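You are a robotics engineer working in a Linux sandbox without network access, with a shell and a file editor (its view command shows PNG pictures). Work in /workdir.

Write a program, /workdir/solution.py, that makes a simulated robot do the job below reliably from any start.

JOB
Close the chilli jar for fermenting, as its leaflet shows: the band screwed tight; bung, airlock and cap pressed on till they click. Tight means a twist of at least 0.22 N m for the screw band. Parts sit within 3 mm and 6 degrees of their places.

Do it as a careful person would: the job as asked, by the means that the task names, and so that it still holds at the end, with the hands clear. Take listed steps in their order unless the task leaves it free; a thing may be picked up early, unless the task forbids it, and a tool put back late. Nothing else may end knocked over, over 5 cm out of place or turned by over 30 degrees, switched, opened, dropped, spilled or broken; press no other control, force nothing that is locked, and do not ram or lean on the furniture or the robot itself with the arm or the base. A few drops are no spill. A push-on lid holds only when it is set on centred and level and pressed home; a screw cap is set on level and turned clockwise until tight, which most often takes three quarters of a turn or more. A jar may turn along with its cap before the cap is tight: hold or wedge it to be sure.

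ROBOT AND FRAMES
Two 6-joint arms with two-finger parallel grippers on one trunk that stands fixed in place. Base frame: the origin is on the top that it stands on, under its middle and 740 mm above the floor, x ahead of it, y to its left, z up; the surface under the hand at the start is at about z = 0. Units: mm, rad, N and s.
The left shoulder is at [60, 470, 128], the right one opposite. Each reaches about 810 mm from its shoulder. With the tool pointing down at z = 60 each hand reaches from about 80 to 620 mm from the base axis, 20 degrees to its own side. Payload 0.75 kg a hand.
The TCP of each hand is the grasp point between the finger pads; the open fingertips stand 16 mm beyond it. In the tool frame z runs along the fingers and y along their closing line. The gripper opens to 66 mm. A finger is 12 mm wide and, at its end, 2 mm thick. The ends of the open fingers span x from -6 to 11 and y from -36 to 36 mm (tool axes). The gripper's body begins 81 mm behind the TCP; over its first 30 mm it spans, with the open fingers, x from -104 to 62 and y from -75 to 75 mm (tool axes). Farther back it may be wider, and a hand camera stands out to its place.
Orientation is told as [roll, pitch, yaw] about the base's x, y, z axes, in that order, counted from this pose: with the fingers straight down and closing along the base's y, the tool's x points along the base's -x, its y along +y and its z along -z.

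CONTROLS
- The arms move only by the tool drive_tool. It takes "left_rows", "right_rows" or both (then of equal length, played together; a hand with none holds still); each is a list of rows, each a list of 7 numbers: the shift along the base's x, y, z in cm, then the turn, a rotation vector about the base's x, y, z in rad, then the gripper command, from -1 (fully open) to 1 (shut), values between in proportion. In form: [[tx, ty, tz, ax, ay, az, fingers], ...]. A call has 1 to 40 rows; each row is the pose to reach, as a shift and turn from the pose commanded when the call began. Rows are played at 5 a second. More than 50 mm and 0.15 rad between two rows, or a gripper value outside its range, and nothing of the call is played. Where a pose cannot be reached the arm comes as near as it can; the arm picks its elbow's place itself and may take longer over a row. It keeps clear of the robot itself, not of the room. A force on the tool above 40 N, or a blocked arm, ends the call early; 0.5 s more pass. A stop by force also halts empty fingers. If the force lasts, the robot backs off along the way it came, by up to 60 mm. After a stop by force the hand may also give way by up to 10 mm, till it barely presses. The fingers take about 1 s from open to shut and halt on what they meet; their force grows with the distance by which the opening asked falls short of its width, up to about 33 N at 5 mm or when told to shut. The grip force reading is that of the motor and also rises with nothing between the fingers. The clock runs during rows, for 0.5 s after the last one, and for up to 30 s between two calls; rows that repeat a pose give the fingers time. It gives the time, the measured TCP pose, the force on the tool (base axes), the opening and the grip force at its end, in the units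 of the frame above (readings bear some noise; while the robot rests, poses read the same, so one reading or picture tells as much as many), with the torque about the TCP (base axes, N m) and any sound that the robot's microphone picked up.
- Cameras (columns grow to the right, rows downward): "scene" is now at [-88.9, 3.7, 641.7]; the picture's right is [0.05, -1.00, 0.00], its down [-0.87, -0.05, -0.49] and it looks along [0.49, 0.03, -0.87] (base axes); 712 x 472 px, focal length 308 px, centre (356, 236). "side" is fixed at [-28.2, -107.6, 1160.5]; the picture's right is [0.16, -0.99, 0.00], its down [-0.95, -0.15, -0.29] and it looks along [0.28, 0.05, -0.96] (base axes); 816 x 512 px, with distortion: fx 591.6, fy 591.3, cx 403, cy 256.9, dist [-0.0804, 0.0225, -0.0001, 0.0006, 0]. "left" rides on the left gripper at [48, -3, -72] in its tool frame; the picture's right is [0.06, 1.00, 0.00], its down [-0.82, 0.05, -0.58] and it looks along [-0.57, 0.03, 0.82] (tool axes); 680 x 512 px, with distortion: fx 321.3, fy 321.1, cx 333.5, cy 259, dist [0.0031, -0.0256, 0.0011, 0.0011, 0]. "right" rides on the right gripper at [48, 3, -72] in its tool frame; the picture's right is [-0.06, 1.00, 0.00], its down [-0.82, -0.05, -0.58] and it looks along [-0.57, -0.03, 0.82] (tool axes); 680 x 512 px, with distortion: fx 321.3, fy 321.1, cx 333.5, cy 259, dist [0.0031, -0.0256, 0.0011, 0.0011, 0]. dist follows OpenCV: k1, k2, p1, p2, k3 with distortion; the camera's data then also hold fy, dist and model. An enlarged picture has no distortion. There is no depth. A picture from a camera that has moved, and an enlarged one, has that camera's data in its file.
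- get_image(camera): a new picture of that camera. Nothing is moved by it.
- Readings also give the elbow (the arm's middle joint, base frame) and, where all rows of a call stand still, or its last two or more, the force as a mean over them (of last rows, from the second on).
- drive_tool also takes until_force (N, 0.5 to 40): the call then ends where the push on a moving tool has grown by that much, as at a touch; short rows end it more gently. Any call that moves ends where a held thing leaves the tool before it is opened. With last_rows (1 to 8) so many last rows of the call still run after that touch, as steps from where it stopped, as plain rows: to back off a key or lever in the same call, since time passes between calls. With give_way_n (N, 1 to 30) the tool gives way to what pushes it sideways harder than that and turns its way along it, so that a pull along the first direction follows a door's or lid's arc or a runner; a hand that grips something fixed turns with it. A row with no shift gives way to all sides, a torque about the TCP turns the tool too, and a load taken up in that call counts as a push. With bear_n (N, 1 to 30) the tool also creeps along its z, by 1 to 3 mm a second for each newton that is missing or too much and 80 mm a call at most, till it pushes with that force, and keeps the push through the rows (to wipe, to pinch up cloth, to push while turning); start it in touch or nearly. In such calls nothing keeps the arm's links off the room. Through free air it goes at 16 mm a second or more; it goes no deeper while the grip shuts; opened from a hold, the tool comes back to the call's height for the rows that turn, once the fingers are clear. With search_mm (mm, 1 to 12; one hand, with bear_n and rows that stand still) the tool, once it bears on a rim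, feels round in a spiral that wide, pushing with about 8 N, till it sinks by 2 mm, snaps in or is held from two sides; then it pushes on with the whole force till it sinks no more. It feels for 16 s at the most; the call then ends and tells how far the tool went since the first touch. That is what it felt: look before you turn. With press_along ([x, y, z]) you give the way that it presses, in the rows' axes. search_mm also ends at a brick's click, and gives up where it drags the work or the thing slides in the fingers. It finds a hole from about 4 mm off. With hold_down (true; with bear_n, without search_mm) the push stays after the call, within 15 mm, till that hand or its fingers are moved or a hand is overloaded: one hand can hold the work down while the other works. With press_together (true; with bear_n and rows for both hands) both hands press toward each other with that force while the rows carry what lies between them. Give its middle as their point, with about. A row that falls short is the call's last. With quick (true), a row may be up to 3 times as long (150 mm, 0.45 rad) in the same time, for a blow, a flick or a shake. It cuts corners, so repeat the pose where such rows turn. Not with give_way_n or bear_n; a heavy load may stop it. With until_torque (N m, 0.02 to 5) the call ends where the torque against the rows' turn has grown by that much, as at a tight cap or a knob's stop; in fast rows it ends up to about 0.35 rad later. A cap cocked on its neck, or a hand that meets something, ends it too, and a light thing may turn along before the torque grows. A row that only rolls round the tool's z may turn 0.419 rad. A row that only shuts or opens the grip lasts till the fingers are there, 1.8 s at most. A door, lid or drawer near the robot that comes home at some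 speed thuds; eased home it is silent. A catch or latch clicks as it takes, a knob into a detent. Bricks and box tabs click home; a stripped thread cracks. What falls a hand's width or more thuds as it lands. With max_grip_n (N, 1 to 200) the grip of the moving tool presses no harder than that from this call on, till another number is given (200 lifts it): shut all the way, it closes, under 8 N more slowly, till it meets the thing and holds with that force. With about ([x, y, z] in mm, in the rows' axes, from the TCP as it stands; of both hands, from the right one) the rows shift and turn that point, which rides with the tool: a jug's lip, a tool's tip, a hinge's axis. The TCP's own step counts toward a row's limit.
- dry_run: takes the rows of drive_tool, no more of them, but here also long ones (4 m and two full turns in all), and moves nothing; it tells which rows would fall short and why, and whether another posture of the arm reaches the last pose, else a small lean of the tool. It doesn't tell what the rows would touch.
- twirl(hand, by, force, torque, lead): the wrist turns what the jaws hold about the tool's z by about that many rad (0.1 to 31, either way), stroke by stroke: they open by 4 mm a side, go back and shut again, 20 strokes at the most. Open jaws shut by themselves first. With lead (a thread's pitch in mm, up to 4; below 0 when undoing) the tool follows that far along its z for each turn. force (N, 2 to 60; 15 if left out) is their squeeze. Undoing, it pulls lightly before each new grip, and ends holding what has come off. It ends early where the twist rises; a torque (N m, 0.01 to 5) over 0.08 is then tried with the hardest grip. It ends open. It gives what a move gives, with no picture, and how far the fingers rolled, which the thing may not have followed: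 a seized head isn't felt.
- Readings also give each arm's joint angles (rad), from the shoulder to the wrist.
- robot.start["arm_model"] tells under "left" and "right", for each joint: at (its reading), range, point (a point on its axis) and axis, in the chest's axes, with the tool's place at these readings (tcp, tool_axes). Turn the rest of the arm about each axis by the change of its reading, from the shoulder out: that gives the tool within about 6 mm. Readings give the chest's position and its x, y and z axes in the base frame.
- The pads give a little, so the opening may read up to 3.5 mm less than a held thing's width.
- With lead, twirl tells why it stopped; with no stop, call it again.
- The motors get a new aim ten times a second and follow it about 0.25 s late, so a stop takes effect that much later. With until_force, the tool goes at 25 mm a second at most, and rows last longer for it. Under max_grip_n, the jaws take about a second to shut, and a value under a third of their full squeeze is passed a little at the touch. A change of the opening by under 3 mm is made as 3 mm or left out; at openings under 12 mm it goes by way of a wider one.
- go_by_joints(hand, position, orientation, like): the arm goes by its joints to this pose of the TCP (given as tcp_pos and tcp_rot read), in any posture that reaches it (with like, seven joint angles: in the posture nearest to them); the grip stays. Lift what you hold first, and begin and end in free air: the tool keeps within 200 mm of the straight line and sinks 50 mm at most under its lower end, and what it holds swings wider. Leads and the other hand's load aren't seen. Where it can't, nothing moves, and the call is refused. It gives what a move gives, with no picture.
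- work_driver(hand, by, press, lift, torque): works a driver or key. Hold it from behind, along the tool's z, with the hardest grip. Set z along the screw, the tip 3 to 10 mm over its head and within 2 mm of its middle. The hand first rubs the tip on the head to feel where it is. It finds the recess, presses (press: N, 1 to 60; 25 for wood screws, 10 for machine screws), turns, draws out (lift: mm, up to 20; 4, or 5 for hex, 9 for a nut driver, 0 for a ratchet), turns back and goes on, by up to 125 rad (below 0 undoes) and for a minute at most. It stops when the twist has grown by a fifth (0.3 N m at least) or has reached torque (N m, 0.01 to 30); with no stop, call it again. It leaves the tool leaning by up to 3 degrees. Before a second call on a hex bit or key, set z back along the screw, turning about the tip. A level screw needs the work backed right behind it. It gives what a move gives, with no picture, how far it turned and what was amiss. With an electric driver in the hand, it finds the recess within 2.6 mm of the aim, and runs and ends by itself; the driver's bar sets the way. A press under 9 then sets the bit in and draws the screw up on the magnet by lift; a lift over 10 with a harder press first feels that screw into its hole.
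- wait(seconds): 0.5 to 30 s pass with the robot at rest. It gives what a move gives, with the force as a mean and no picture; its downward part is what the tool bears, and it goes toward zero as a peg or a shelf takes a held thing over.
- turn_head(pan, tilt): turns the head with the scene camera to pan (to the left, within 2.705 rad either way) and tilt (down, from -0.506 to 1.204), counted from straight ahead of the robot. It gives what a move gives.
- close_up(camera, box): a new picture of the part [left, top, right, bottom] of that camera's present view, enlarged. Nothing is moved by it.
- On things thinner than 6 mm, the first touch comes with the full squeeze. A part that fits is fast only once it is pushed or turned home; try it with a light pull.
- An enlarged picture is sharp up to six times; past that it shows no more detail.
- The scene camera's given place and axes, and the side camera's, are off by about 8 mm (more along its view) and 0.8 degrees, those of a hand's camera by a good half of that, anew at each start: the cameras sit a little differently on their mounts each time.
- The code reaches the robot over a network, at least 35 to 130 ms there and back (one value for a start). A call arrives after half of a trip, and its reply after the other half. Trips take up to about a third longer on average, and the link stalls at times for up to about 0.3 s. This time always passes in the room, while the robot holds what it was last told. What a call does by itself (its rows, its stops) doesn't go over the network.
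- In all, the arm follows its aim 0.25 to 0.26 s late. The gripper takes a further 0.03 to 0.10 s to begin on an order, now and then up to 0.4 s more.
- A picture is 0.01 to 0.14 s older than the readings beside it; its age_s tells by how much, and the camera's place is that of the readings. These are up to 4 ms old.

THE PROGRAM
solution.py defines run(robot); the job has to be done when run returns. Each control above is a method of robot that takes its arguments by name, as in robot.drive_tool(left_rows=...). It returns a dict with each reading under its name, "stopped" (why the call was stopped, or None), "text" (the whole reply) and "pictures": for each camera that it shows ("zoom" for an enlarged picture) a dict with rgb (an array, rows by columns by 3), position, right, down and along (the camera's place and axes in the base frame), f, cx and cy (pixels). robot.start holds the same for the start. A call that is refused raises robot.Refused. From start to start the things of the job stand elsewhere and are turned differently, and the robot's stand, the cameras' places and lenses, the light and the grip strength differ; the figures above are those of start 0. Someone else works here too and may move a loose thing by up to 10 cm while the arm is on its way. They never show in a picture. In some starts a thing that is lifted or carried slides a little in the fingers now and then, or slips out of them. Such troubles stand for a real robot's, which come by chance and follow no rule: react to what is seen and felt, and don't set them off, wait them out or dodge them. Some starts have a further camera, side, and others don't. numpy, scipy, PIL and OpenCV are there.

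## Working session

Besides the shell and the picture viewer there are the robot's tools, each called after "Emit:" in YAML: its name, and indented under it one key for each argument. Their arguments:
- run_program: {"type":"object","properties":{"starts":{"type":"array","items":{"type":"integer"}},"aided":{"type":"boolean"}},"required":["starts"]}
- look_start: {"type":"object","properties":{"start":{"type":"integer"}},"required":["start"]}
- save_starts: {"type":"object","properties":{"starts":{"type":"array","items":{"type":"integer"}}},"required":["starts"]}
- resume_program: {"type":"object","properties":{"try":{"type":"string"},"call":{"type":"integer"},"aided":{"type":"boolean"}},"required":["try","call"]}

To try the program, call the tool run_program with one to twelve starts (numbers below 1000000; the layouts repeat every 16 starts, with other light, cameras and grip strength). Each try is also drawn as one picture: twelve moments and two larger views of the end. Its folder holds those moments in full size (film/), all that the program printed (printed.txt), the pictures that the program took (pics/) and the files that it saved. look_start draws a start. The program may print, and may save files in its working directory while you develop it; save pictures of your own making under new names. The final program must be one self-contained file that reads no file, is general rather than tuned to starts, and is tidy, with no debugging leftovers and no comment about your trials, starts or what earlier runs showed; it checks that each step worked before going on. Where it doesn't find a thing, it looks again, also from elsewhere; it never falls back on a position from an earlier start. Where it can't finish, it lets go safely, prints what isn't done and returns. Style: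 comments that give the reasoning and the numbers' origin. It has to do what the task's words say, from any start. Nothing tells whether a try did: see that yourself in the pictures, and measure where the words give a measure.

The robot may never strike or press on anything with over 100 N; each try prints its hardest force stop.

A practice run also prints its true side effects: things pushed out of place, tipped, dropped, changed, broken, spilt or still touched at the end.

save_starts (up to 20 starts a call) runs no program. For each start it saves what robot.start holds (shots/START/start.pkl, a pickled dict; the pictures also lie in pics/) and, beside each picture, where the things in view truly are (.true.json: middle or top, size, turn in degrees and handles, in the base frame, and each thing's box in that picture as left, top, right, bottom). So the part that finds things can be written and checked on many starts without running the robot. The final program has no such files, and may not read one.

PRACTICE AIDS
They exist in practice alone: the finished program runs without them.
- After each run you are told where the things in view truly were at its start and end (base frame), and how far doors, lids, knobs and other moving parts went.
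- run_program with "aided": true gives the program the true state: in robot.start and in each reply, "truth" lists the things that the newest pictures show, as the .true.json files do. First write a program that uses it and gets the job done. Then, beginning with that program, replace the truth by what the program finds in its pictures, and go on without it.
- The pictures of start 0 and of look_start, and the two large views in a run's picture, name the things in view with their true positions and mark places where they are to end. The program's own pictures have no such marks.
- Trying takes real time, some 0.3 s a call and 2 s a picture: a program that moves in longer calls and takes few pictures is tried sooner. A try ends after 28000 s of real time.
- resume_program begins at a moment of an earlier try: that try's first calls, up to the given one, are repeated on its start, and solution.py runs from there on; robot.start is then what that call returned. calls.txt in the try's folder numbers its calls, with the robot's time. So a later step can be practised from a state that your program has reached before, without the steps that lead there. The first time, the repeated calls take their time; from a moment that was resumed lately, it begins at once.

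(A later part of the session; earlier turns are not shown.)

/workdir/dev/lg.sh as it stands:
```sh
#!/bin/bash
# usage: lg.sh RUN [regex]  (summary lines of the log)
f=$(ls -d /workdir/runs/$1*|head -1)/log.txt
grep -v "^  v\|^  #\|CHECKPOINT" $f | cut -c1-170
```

```bash
cd /workdir && ls && wc -l src/*.py && dev/lg.sh 027 | tail -60
```

```text
build.py
dev
ed.py
mont.py
old
pics
runs
shots
solution.py
src
start0
tmp
  134 src/a_geom.py
  154 src/b_shapes.py
  284 src/c_vision.py
  115 src/d_survey.py
  182 src/e_arm.py
   79 src/f_room.py
  290 src/g_bench.py
  288 src/h_hands.py
  243 src/i_job.py
 1769 total
FOUND jar [243. 165.  -0.] [0. 0. 1.] 0.0
SETON float q [ 1.05  0.01  1.72 -0.03  1.39  0.02]
HOLD float d [ 0.1  0.  -0.1] tilt 0.0 w 19.2
TROUBLE the jar is not where it was
STEP float t 815.2 cpu 36
FIND jar [243.26 165.14   0.  ]
FOUND jar [243. 165.  -0.] [0. 0. 1.] 0.0
SETON float q [ 1.05  0.01  1.72 -0.03  1.39  0.02]
HOLD float d [0. 0. 0.] tilt 0.1 w 19.2
TROUBLE the jar is not where it was
STEP float t 826.2 cpu 39
FIND jar [243.26 165.15  -0.  ]
FOUND jar [243. 165.  -0.] [0. 0. 1.] 0.0
SETON float q [ 1.05  0.01  1.72 -0.03  1.38  0.02]
HOLD float d [ 0.   0.  -0.1] tilt 0.0 w 19.2
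TROUBLE the jar is not where it was
STEP float t 837.1 cpu 41
FIND jar [243.26 165.15   0.  ]
FOUND jar [243. 165.  -0.] [0. 0. 1.] 0.0
SETON float q [ 1.05  0.01  1.72 -0.03  1.38  0.02]
HOLD float d [0. 0. 0.] tilt 0.0 w 19.2
TROUBLE the jar is not where it was
STEP float t 848.2 cpu 44
FIND jar [243.28 165.16  -0.  ]
FOUND jar [243. 165.  -0.] [0. 0. 1.] 0.0
SETON float q [ 1.05  0.01  1.72 -0.03  1.38  0.02]
HOLD float d [ 0. -0.  0.] tilt 0.1 w 19.2
TROUBLE the jar is not where it was
STEP float t 859.5 cpu 47
FIND jar [243.28 165.16   0.  ]
FOUND jar [243. 165.  -0.] [0. 0. 1.] 0.0
SETON float q [ 1.05  0.01  1.72 -0.03  1.38  0.02]
HOLD float d [ 0.   0.  -0.1] tilt 0.0 w 19.2
TROUBLE the jar is not where it was
STEP float t 870.7 cpu 50
FIND jar [243.33 165.16   0.  ]
FOUND jar [243. 165.  -0.] [0. 0. 1.] 0.0
SETON float q [ 1.05  0.01  1.72 -0.03  1.38  0.02]
HOLD float d [0. 0. 0.] tilt 0.0 w 19.2
TROUBLE the jar is not where it was
STEP float t 882.0 cpu 53
FIND jar [243.3  165.18   0.  ]
FOUND jar [243. 165.  -0.] [0. 0. 1.] 0.0
SETON float q [ 1.05  0.01  1.72 -0.03  1.38  0.02]
HOLD float d [ 0. -0. -0.] tilt 0.0 w 19.2
TROUBLE the jar is not where it was
STEP float t 893.2 cpu 56
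FIND jar [243.31 165.19   0.  ]
FOUND jar [243. 165.  -0.] [0. 0. 1.] 0.0
SETON float q [ 1.05  0.01  1.72 -0.03  1.38  0.02]
HOLD float d [ 0.  0. -0.] tilt 0.0 w 19.2
TROUBLE the jar is not where it was
STEP float t 904.0 cpu 58
FIND jar [243.31 165.2    0.  ]
FOUND jar [243. 165.  -0.] [0. 0. 1.] 0.0
SETON float q [ 1.05  0.01  1.72 -0.03  1.38  0.02]
HOLD float d [ 0.  0. -0.] tilt 0.0 w 19.2
TROUBLE the jar is not where it was
TROUBLE the jar is not where it was
END 920.5 cpu 61
```

```bash
cd /workdir && cat src/i_job.py
```

```text
# ---------------------------------------------------------------- the job

class Job(Hands):
    PITCH = 4 / (2 * np.pi)  # the band sinks by 4 mm a turn

    def __init__(self, robot):
        super().__init__(robot)
        self.twists = []  # what the wrist has read while turning the band

    def look_round(self):
        bench, views = self.bench, self.head_views(TILES)
        bench.find_holder(views)
        bench.recognise_all(views)
        if bench.jar.pose is None:
            self.find(bench.jar)
        for arm in self.arms:
            self.calibrate(arm)
        bench.find_holder([bench.furnish(view) for view in views])
        for thing in bench.things.values():
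            if thing.pose is None or not self.inspect(thing):
                self.find(thing)

    # ---- planning

    def seating(self, thing, grasp):
        """Cost and tool pose for seating the part, held so."""
        part, bench = thing.part, self.bench
        if angle(grasp.hold[:3, 2], -Z) > np.radians(part.lean + 12) or grasp.width != part.width:
            return np.inf, None
        goals = shifted(SPINS, bench.jar.pose[:3, 3] + Z * part.seat)
        return self.placing(grasp, goals, part.rim - part.seat + 45, bench.room(thing, bench.jar, *bench.fitted()))

    def direct(self, thing, grasps):
        """Cost and grasp of the best way straight to the seat; (inf, None) if there is none."""
        options = [(grasp.cost + self.seating(thing, grasp)[0], grasp) for grasp in grasps]
        return min([(np.inf, None), *options], key=lambda option: option[0])

    def staging(self, thing, grasps):
        """Grasp, tool pose and resting pose for setting the part down where it can be taken better.

        That hands it over to the other arm, or turns it: by a quarter each time, as the tool
        leans one way to pick it up and the other way to set it down.
        """
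        room, options = self.bench.room(thing), []
        spots = {tuple(self.bench.free_spot(thing, near)) for near in ([170, 0, 0], [290, 0, 0], [240, 200, 0], [240, -200, 0])}
        for spot, axis in itertools.product(spots, directions([slope for slope in thing.slopes if slope < 2], 8)):
            rest = thing.shape.resting(axis, np.array(spot))
            ways = [(grasp, *self.placing(grasp, rest @ (SPINS if axis[2] > 0.9 else SPINS[::12]), 35, room))
                    for grasp in grasps if abs(angle(grasp.hold[:3, 2], -Z) - angle(axis, Z)) < 1]
            options += [(grasp.cost + cost + 4 * angle(axis, Z), grasp, tool, rest)
                        for grasp, cost, tool in sorted(ways, key=lambda way: way[0].cost + way[1])[:1] if cost < np.inf]
        if not options:
            raise Trouble('neither hand can bring the %s nearer to its seat' % thing.name)
        # Where the next grasp cannot reach the seat yet, a spot near the jar is the best way on.
        return min(sorted(options, key=lambda option: option[0])[:16], key=lambda option: option[0] + min(
            self.direct(thing, self.grasps(thing, option[3]))[0], 50 + norm((option[3] - self.bench.jar.pose)[:2, 3]) / 30))[1:]

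    def sweep(self, arm, tool, pivot):
        """The tool pose from which the wrist has its longest clear turn clockwise, and that turn."""
        rolls = np.arange(2.9, -2.95, -0.1)
        tools = turned(tool, np.outer(rolls - self.survey.joints(arm.side, tool)[5], Z), pivot)
        room = self.bench.room(self.bench.jar, *self.bench.fitted())
        clear = room.clearance(arm, self.survey.joints(arm.side, tools), Arm.WIDEST) > 8
        lengths = [np.argmin([*clear[k:], False]) for k in range(len(clear))]
        if max(lengths) < 6:
            raise Trouble('there is no room to turn the band')
        return tools[np.argmax(lengths)], 0.1 * (max(lengths) - 1)

    def tips_on(self, thing):
        """The arm and the tool pose that set both fingertips on the top of a part on the jar."""
        top = thing.pose[:3, 3] + Z * thing.shape.height
        room, options = self.bench.room(self.bench.jar, *self.bench.fitted()), []
        for arm, lean in itertools.product(self.arms, (0,) if thing.name == 'band' else (0, -0.25, 0.25, -0.5, 0.5)):
            R = rot(Y * lean) @ DOWNWARD
            # A leaning fingertip touches with its lower corner; on the band the tool turns about its own axis.
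            touch = TIP * Z if thing.name == 'band' else TIP - X * 5.2 * np.sign(lean)
            tools = shifted(SPINS, top) @ pose(R, -R @ touch)
            cost, tool = self.cheapest(arm, [tools, shifted(tools, Z * 35)], Arm.WIDEST, room)
            options.append((cost + 4 * abs(lean) + norm((arm.tool - tool)[:3, 3]) / 200, arm, tool))
        cost, arm, tool = min(options, key=lambda option: option[0])
        if cost == np.inf:
            raise Trouble('neither hand reaches the top of the jar')
        return arm, tool

    # ---- setting a part on

    def aim(self, arm):
        """Measure the held part and the jar in one picture; return the middle of the rim that it goes onto."""
        thing, jar = arm.held, self.bench.jar
        view = arm.look(np.vstack([thing.corners(arm.tool @ arm.hold, 4), jar.corners()[8:]]))
        self.see_hold(arm, view)
        return apply(self.measure(view, jar), Z[None] * thing.part.rim)[0]

    def set_on(self, arm, tool):
        """Carry the part over its seat, centre it by eye, and lower it till it rests there."""
        thing, part, clicks = arm.held, arm.held.part, arm.clicks
        if thing.name == 'band':
            tool, stroke = self.sweep(arm, tool, self.bench.jar.pose[:3, 3])
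        # The first look is from a little aside, or the part would hide the rim.
        aside = -unit(tool[:3, 0] * [1, 1, 0]) * 18
        self.travel(arm, self.aligned(arm, tool, self.bench.jar.pose[:3, 3] + Z * (part.rim + 45) + aside))
        for height in (18, 7):
            rim = self.aim(arm)
            arm.go(self.aligned(arm, tool, rim + Z * height), height / 9)
        arm.go(self.aligned(arm, tool, rim + Z * 3), 0.8)
        goal = self.aligned(arm, tool, rim - Z * (part.rim - part.seat))
        if thing.name == 'float':
            # The fingers do not fit into the airlock: they stop at its rim, and the float slides in.
            goal = shifted(goal, Z * (rim[2] + 1 - apply(goal, finger_section(arm.width, 0))[:, 2].min()))
        left = arm.lower(goal)
        if thing.name in ('weight', 'band', 'airlock') and left > part.rim - part.seat - 4:
            raise Trouble('the %s has met the rim' % thing.name)
        if thing.name == 'band':
            # The first stroke is made in the grip, which keeps the band level while its thread takes.
            for turn in np.linspace(0, stroke, 6)[1:]:
                arm.demand(arm.bear(turned(goal, -Z * turn, rim), 6, self.PITCH * stroke / 5))
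            left = arm.tool[2, 3] - goal[2, 3]
        thing.fast = arm.clicks > clicks
        self.bench.seat(thing, max(left, 0) if part.tips and not thing.fast else 0)
        self.let_go(arm)

    # ---- making it fast

    def check_seat(self, thing, arm, tool):
        """Look at the part from over the jar; return the tool pose moved to where its top truly is."""
        bench, top = self.bench, thing.pose[:3, 3] + Z * thing.shape.height
        self.use(arm)
        self.travel(arm, shifted(tool, Z * 35))
        arm.open_to(Arm.WIDEST)
        view = arm.look(np.vstack([thing.corners(margin=10), bench.jar.corners()[8:]]))
        jar = self.measure(view, bench.jar)
        T = bench.on_jar(view, thing)
        if T is None:
            thing.former = bench.jar.former
            bench.forget(thing)
            raise Trouble('the %s is not on the jar' % thing.name)
        off = apply(inv(jar) @ T, thing.shape.middle[None])[0] - thing.shape.middle - Z * thing.part.seat
        log('CHECK', thing.name, off, np.degrees(angle(T[:3, 2], Z)), thing.proud, likeness(view, thing.shape, thing.colour, T))
        if norm(off[:2]) > 3 or angle(T[:3, 2], Z) > 0.12 or off[2] > thing.proud + 4:
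            bench.set_down(thing, T, T[2, 3])
            raise Trouble('the %s is not in its seat' % thing.name)
        return shifted(tool, (apply(jar, Z[None] * top[2])[0] - top) * [1, 1, 0])

    def rest_tips(self, thing, arm, tool):
        arm.open_to(thing.part.tips)
        arm.go(shifted(tool, Z * 12), 2)
        arm.go(shifted(tool, Z * 6), 0.8)
        arm.lower(shifted(tool, -Z * (thing.proud + 1)), 2)

    def press(self, thing, arm, tool):
        """Press ever harder till it clicks. The robot stops itself at 40 N, and its friction reads as some 5 N."""
        home, clicks = tool[2, 3] - thing.proud, arm.clicks
        self.rest_tips(thing, arm, tool)
        for force in range(8, 35, 4):
            if arm.clicks == clicks:
                arm.bear(tool, force)
                log('press', force, arm.tool[2, 3] - home)
        thing.fast = arm.clicks > clicks
        return arm.tool[2, 3] - home

    def tighten(self, thing, arm, tool, stroke):
        """One stroke on the band's top face, under a push that also keeps the jar from turning along.

        The jar's foot holds 0.015 N m for each newton, so 30 N are good for twice the 0.22 N m asked;
        beyond that the jar slips, which spares the thread. The twist is counted from what the wrist
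        reads while the band still turns freely; that is all of the wrist's friction and some 0.06 more.
        """
        home, turn, twist, twists = tool[2, 3] - thing.proud, 0, 0, self.twists
        self.rest_tips(thing, arm, tool)
        arm.bear(tool, 15)
        while turn < stroke - 0.25 and not thing.fast:
            turn += 0.25 if twist < 0.08 else 0.12
            arm.demand(arm.bear(turned(tool, -Z * turn, tool[:3, 3]), 30))
            twists.append(arm.torque[2])
            last, twist = twist, twists[-1] - min(np.median(twists), 0.2)
            log('twist', turn, twists[-1], arm.tool[2, 3] - home, arm.miss(tool)[0])
            thing.fast = (last + twist) / 2 > 0.22
        return arm.tool[2, 3] - home

    def finish(self, thing):
        """See that the part is in its seat, and make it fast there if it is not yet."""
        arm, tool = self.tips_on(thing)
        if thing.fast or not thing.part.tips:
            self.check_seat(thing, arm, tool)
            thing.home = True
            return
        if thing.name == 'band':
            tool, stroke = self.sweep(arm, tool, tool[:3, 3])
            left = self.tighten(thing, arm, self.check_seat(thing, arm, tool), stroke)
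        else:
            left = self.press(thing, arm, self.check_seat(thing, arm, tool))
        arm.relax()
        arm.go(shifted(arm.tool, Z * 35), 5)
        self.bench.seat(thing, 0 if thing.fast and left < 2 else max(left, 0))

    # ---- the order of things

    def next_step(self, thing):
        """Take the part one step on from wherever it is."""
        for each in (self.bench.jar, thing):
            if each.pose is None:
                self.find(each)
        arm = next((arm for arm in self.arms if arm.held), None)
        if arm:
            grasp = Grasp(0, arm, arm.hold, arm.span, arm.tool)
            cost, tool = self.seating(thing, grasp)
            if cost < np.inf:
                self.set_on(arm, tool)
            else:
                self.put_down(arm, *self.staging(thing, [grasp])[1:])
        elif thing.proud is not None:
            self.finish(thing)
        else:
            grasps = list(self.grasps(thing, thing.pose))
            self.pick(thing, self.direct(thing, grasps)[1] or self.staging(thing, grasps)[0])

    def put_on(self, thing):
        """A part takes three steps, or seven if it has to be turned over; the rest are for mishaps."""
        reason = 'it could not be brought to its seat'
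        for _ in range(20):
            try:
                self.next_step(thing)
            except Trouble as trouble:
                reason = trouble
                self.recover()
            if thing.home:
                return
        raise Trouble(reason)

    def withdraw(self):
        for arm in self.arms:
            self.park(arm)


def run(robot):
    job = Job(robot)
    try:
        job.look_round()
        for name in PARTS:
            job.put_on(job.bench.things[name])
    except Trouble as trouble:
        print('Not done: %s (%s).' % (', '.join(name for name in PARTS if not job.bench.things[name].home), trouble))
    job.withdraw()
```

```bash
cd /workdir && cat src/h_hands.py
```

```text
# ---------------------------------------------------------------- looking, picking and putting down

Grasp = namedtuple('Grasp', 'cost arm hold width tool')  # hold: the part's pose in the tool frame


class Hands:
    """Both arms at the bench. One works at a time; the other waits above its own side."""

    def __init__(self, robot):
        self.robot, start = robot, robot.start
        sides = ('left', 'right')
        chains = {side: Chain(start['arm_model'][side], np.array(start['chest position'])) for side in sides}
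        mounts = {side: inv(tool_reading(start, side)) @ camera_pose(start['pictures'][side]) for side in sides}
        self.survey = Survey(chains, mounts)
        self.arms = [Arm(robot, side, self.survey) for side in sides]
        self.bench = Bench(self.survey, self.arms)
        robot.turn_head(pan=0.15, tilt=1.1)  # the table between the arms fills the picture
        self.head = robot.get_image(camera='scene')['pictures']['scene']

    # ---- getting about

    def travel(self, arm, T):
        """Go by way of the air above the jar; before coming down near it, see that it is still in its place."""
        jar = self.bench.jar
        *over, goal = self.bench.room().route(arm, self.survey.joints(arm.side, T))
        if jar.pose is not None and norm((T - jar.pose)[:2, 3]) < 280 and arm.chain.tool(over[-1])[2, 3] > T[2, 3] + 25:
            arm.travel(over)
            over, view = [], self.head_view(jar.corners(margin=60))
            if view.shows(jar.corners(), jar.shape).mean() > 0.7:
                self.measure(view, jar)
        arm.travel([*over, goal])

    def park(self, arm):
        T = pose(DOWNWARD, arm.chain.shoulder + [240, 0, 190])
        if norm(arm.tool[:3, 3] - T[:3, 3]) > 60:
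            self.travel(arm, T)

    def use(self, arm):
        for other in self.arms:
            if other is not arm:
                self.park(other)

    def calibrate(self, arm):
        """Look at the parts from differently turned and leaned poses, then at the hand's own fingers."""
        self.use(arm)
        arm.open_to(66)
        spots = np.array([thing.middle for thing in self.bench.standing() if thing.mark is not None])
        near = spots[np.argsort(norm(spots - arm.chain.shoulder, axis=1))[:5]]
        aim = (near.mean(0) + spots[0]) / 2 * [1, 1, 0]  # the first is the jar, where precision counts most
        out = unit((aim - arm.chain.shoulder) * [1, 1, 0])
        for yaw, lean in ((-1.5, 0.15), (0, -0.3), (0, 0.15), (1.5, 0.15)):
            R = rot(Z * (np.arctan2(out[1], out[0]) + yaw)) @ rot(Y * lean) @ DOWNWARD
            sightline = R @ unit([-0.35, 0, 1])
            poses = np.array([pose(R, aim + sightline * height / sightline[2] - R @ HAND_CAMERA - out * nearer)
                              for nearer in (0, 30, -30, 60, -60, 90, -90, 130, -130, 180, 240) for height in (250, 290, 330)])
            q = self.survey.joints(arm.side, poses)
            good = (arm.chain.spare(q) > 0.05) & (self.bench.room().clearance(arm, q, 66) > 40)
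            if good.any():
                self.travel(arm, poses[good.argmax()])
                self.bench.sight(arm.look())
        arm.open_to(30)
        fingers = Fingers(arm.width)
        view = arm.look(apply(arm.tool, fingers.edges(None)[0] * [1.2, 1.2, 1] + Z * 4))
        view.blocked[:] = 0
        found = fit(view, fingers, slide(view, fingers, arm.tool, 5)[1], [2.5] * 3 + [0.02] * 3)
        if found.support > 0.4:
            self.survey.add_fingers(view, found)
            self.bench.adjust(view)

    def lookout(self, arm, spot, distances=(220, 280, 350, 450)):
        """Cost and tool pose for a look at this spot from above, well clear of everything."""
        options = [(distance / 100 + 2 * abs(lean - 0.3), R, distance) for distance in distances for lean in (0.3, 0.55, 0, -0.3)
                   for R in SPINS[::2, :3, :3] @ rot(Y * lean) @ DOWNWARD]
        poses = np.array([pose(R, spot - R @ (HAND_CAMERA + unit([-0.6, 0, 0.8]) * distance)) for _, R, distance in options])
        q = self.survey.joints(arm.side, poses)
        room, eyes = self.bench.room(), apply(poses, HAND_CAMERA[None])
        sightlines = spot + (eyes - spot) * np.linspace(0.25, 1, 12)[:, None]
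        good = (arm.chain.spare(q) > 0.05) & (room.clearance(arm, q, 66) > 35) & (poses[:, 2, 3] > room.overhead)
        cost = np.array([option[0] for option in options]) + 0.3 * np.abs(q - arm.q).sum(1)
        cost += 3 * (room.gap(sightlines, np.full(12, 10.0)) < 0)
        return np.where(good, cost, np.inf).min(), poses[np.where(good, cost, np.inf).argmin()]

    def look_down(self, spot):
        """Bring the handiest free arm's camera over this spot."""
        cost, T, arm = min(((*self.lookout(arm, spot), arm) for arm in self.arms if not arm.held), key=lambda each: each[0])
        if cost < np.inf:
            self.use(arm)
            arm.open_to(66)
            self.travel(arm, T)
            return arm

    # ---- finding

    def head_view(self, points):
        """An enlarged picture of these points from the head, with the arms marked as blocked."""
        box = frame_box(self.head, View(self.head, 'scene', None).project(points))
        picture = self.robot.close_up(camera='scene', box=box)['pictures']['zoom']
        view = self.bench.furnish(View(picture, 'scene', camera_pose(picture)))
        for arm in self.arms:
            for centre, radius in zip(*arm_balls(arm, arm.q, arm.width, arm.load)):
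                pixel = np.clip(view.project(centre), -9999, 9999).astype(int).tolist()
                cv2.circle(view.blocked, pixel, int(min((radius + 8) * view.scale(centre), 999)), 1, -1)
        return view

    def head_views(self, spots):
        """Pictures of 310 x 370 mm of the table around each spot, with the arms out of the way."""
        for arm in self.arms:
            self.park(arm)
        return [self.head_view(np.array(list(itertools.product((x - 155, x + 155), (y - 185, y + 185), [20]))))
                for x, y in spots]

    def find(self, thing):
        """Search ever more widely for a thing whose place is not known, and look at it from near by."""
        def searches():
            if thing.former is not None:
                yield self.head_views([thing.former[:2]]), 150
            yield self.head_views(TILES), np.inf
            for spot in ([] if thing.former is None else [thing.former[:2]]) + TILES:
                arm = self.look_down(np.r_[spot, 0])
                yield [arm.look()] if arm else [], np.inf

        for views, reach in searches():
            if self.bench.recognise(views, thing, reach) and self.inspect(thing):
                return
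        raise Trouble('the %s is nowhere to be seen' % thing.name)

    def inspect(self, thing):
        """Make sure from near by that a doubtful find is the part, and of how it lies."""
        arm = not thing.sure and self.look_down(thing.middle)
        if arm:
            spot, view = thing.middle, arm.look(thing.corners(margin=35))
            self.bench.sight(view)
            self.bench.forget(thing)
            if not self.bench.recognise([view], thing, 70):
                thing.mistaken.append(spot)
        return thing.pose is not None

    def measure(self, view, thing, slack=3.0):
        """The thing's pose in this view; if it is not where it was, it is noted as moved."""
        bench = self.bench
        found = bench.sight(view).get(thing) or bench.track(view, thing, slack)
        if not found or likeness(view, thing.shape, thing.colour, found.pose) < 0.12:
            bench.forget(thing)
            raise Trouble('the %s is not where it was' % thing.name)
        return bench.settled(thing, found)

    # ---- choosing hand and grasp

    def cheapest(self, arm, stations, width, room):
        """Cost and first pose of the best of several alternatives; stations are the tool poses that each passes."""
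        q = self.survey.joints(arm.side, np.array(stations))
        spare = arm.chain.spare(q).min(0)
        cost = np.full(len(spare), np.inf)
        good = spare > 0.02
        if good.any():
            gap = room.clearance(arm, q[:, good], width).min(0)
            cost[good] = np.where(gap > 2, 30 / np.maximum(gap, 1), np.inf) + 0.3 / (spare[good] + 0.1)
            cost[good] += 0.25 * np.abs(q[0, good, 5]) + 0.5 * np.abs(q[0, good, 3])
        return cost.min(), stations[0][cost.argmin()]

    def grasps(self, thing, T):
        """The ways to take the thing at the pose T: for each arm and each lean of the tool to its axis, the best."""
        bench, part = self.bench, thing.part
        room = bench.room(thing, *([bench.jar, *bench.fitted()] if thing.perched else []))
        slope = np.degrees(angle(T[:3, 2], Z))
        level = T[2, 3] - thing.shape.depth(np.radians(slope))
        # The fingers close along a level line, so on a part that lies over there are only two ways round.
        starts = T @ (SPINS[::12] if 30 < slope < 150 else SPINS)
        for arm, lean in itertools.product(self.arms, range(-180, 180, 10)):
            R = rot(Y * np.radians(lean)) @ DOWNWARD
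            if slope < 30 and abs(lean) <= part.lean:
                width, tip = part.width, Z * (part.grip + 0.06 * abs(lean))
                tip = tip + Y * (thing.shape.radius - width / 2) * (thing.name == 'seal')
            elif part.waist and abs(abs(lean) - slope) < 55:
                width, tip = part.waist[1], Z * part.waist[0] + R[:, 2] * min(thing.shape.height / 5, 6)
                # The fingertip is 10 mm wide; leaning, its corner has to stay off the table.
                low = apply(T, tip[None])[0, 2] - level - 5 * np.sin(np.radians(abs(abs(lean) - slope)))
                tip = tip - R[:, 2] * max(1.5 - low, 0)
            else:
                continue
            # The band will turn with the wrist, so its axis is the tool's own.
            hold = inv(pose(R, tip - R @ (TIP * (Z if thing.name == 'band' else 1))))
            tools = starts @ inv(hold)
            stations = [tools, tools @ pose(origin=-Z * 70), shifted(tools, Z * 35)]
            cost, tool = self.cheapest(arm, stations, opening(width), room)
            if cost < np.inf:
                yield Grasp(cost + 0.06 * min(abs(lean), 45) + 0.01 * abs(lean), arm, hold, width, tool)

    def placing(self, grasp, goals, rise, room):
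        """Cost and tool pose for setting a part, held so, at the best of these goals."""
        tools = goals @ inv(grasp.hold)
        return self.cheapest(grasp.arm, [tools, shifted(tools, Z * rise)], min(grasp.width + 8, Arm.WIDEST), room)

    # ---- picking

    def approach(self, thing, grasp):
        """Come near in two steps, measuring the thing anew at each; return the tool pose that takes it."""
        arm, tool = grasp.arm, grasp.tool
        self.use(arm)
        arm.open_to(66)
        self.travel(arm, tool @ pose(origin=-Z * 70))
        for back in (30, 17):
            view = arm.look(thing.corners(margin=8) if back < 30 else None)
            T, planned = self.measure(view, thing, back / 2), tool @ grasp.hold
            other = self.bench.turned_over(view, thing, T) if back < 30 and not thing.perched else None
            if other is not None:
                self.bench.set_down(thing, *self.bench.grounded(view, thing, other))
                raise Trouble('the %s lies the other way round' % thing.name)
            if abs(T[2, 2]) < 0.87:
                tool = turned(tool, swing(unit(planned[:3, 2] * [1, 1, 0]), unit(T[:3, 2] * [1, 1, 0])), planned[:3, 3])
            tool = shifted(tool, T[:3, 3] - planned[:3, 3])
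            if back < 30:
                arm.open_to(opening(grasp.width))
            arm.go(tool @ pose(origin=-Z * back), back / 20)
        return tool

    def pick(self, thing, grasp):
        arm = grasp.arm
        tool = self.approach(thing, grasp)
        arm.go(tool @ pose(origin=-Z * 6), 1.5)
        arm.go(shifted(tool, Z * 1.5), 0.8)
        arm.lower(tool)
        arm.squeeze(thing.part.squeeze)
        if not 0.5 * grasp.width < arm.width < grasp.width + 4:
            raise Trouble('the fingers have not closed on the %s' % thing.name)
        arm.held, arm.hold, arm.span, thing.mark = thing, grasp.hold, grasp.width, None
        arm.go(shifted(arm.tool, Z * 35), 5)

    def see_hold(self, arm, view):
        """Measure how the part really sits between the fingers; it may have slid, or swung about their line."""
        thing, held = arm.held, arm.tool @ arm.hold
        self.bench.furnish(view)
        pivot = apply(arm.tool, TIP[None] - Z * 3)[0]
        tries = [(0, 8)] + [(swung, 15) for swung in (0, -0.25, 0.25, -0.5, 0.5, -0.8, 0.8)]
        guesses = [slide(view, thing.shape, turned(held, arm.tool[:3, 1] * swung, pivot), reach) for swung, reach in tries[:1]]
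        if guesses[0][0] < 0.35:
            guesses += [slide(view, thing.shape, turned(held, arm.tool[:3, 1] * swung, pivot), reach) for swung, reach in tries[1:]]
        found = fit(view, thing.shape, max(guesses, key=lambda guess: guess[0])[1], [2] * 3 + [0.08] * 2)
        if found.support < 0.25:
            raise Trouble('the %s is not seen in the fingers' % thing.name)
        arm.hold = inv(arm.tool) @ found.pose
        self.bench.furnish(view)

    def aligned(self, arm, tool, origin, axis=Z):
        """The tool pose near this one that puts the held part's origin and axis here."""
        T = tool @ arm.hold
        return shifted(turned(tool, swing(T[:3, 2], axis), T[:3, 3]), origin - T[:3, 3])

    def let_go(self, arm):
        """Open by 4 mm a side, or to 14 mm (below 12 the gripper goes by way of a wider opening), and draw back."""
        arm.relax()
        arm.held = None
        arm.open_to(max(arm.span + 8, 14))
        arm.go(arm.tool @ pose(origin=-Z * 40), 5)

    def put_down(self, arm, tool, rest):
        """Set the held part on the table, in the pose rest."""
        thing = arm.held
        self.travel(arm, shifted(tool, Z * 35))
        self.see_hold(arm, arm.look(thing.corners(arm.tool @ arm.hold, 8)))
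        tool = self.aligned(arm, tool, rest[:3, 3], rest[:3, 2])
        arm.go(shifted(tool, Z * 7), 1.5)
        arm.lower(tool)
        self.bench.set_down(thing, rest, 0, doubt=3)
        self.let_go(arm)

    def recover(self):
        """After a mishap: note what has been lost, and get the fingers clear of what they were at."""
        for arm in self.arms:
            if arm.held and arm.empty:
                arm.held.former = (arm.tool @ arm.hold)[:3, 3] * [1, 1, 0]
                self.bench.forget(arm.held)
                arm.held = None
            arm.relax()
            if not arm.held and arm.grip == 1:
                arm.open_to(max(arm.width + 8, 14))
            if arm.tool[2, 3] < self.bench.room().overhead + 40:
                arm.glide(shifted(arm.tool, Z * 40) if arm.held else arm.tool @ pose(origin=-Z * 40))


HAND_CAMERA = np.array([48.0, 0, -72])  # in the tool frame
TILES = list(itertools.product((150, 380), (115, 400, -170)))  # middles of overlapping pictures of the table


def opening(width):
    return min(width + 18, Arm.WIDEST)
```

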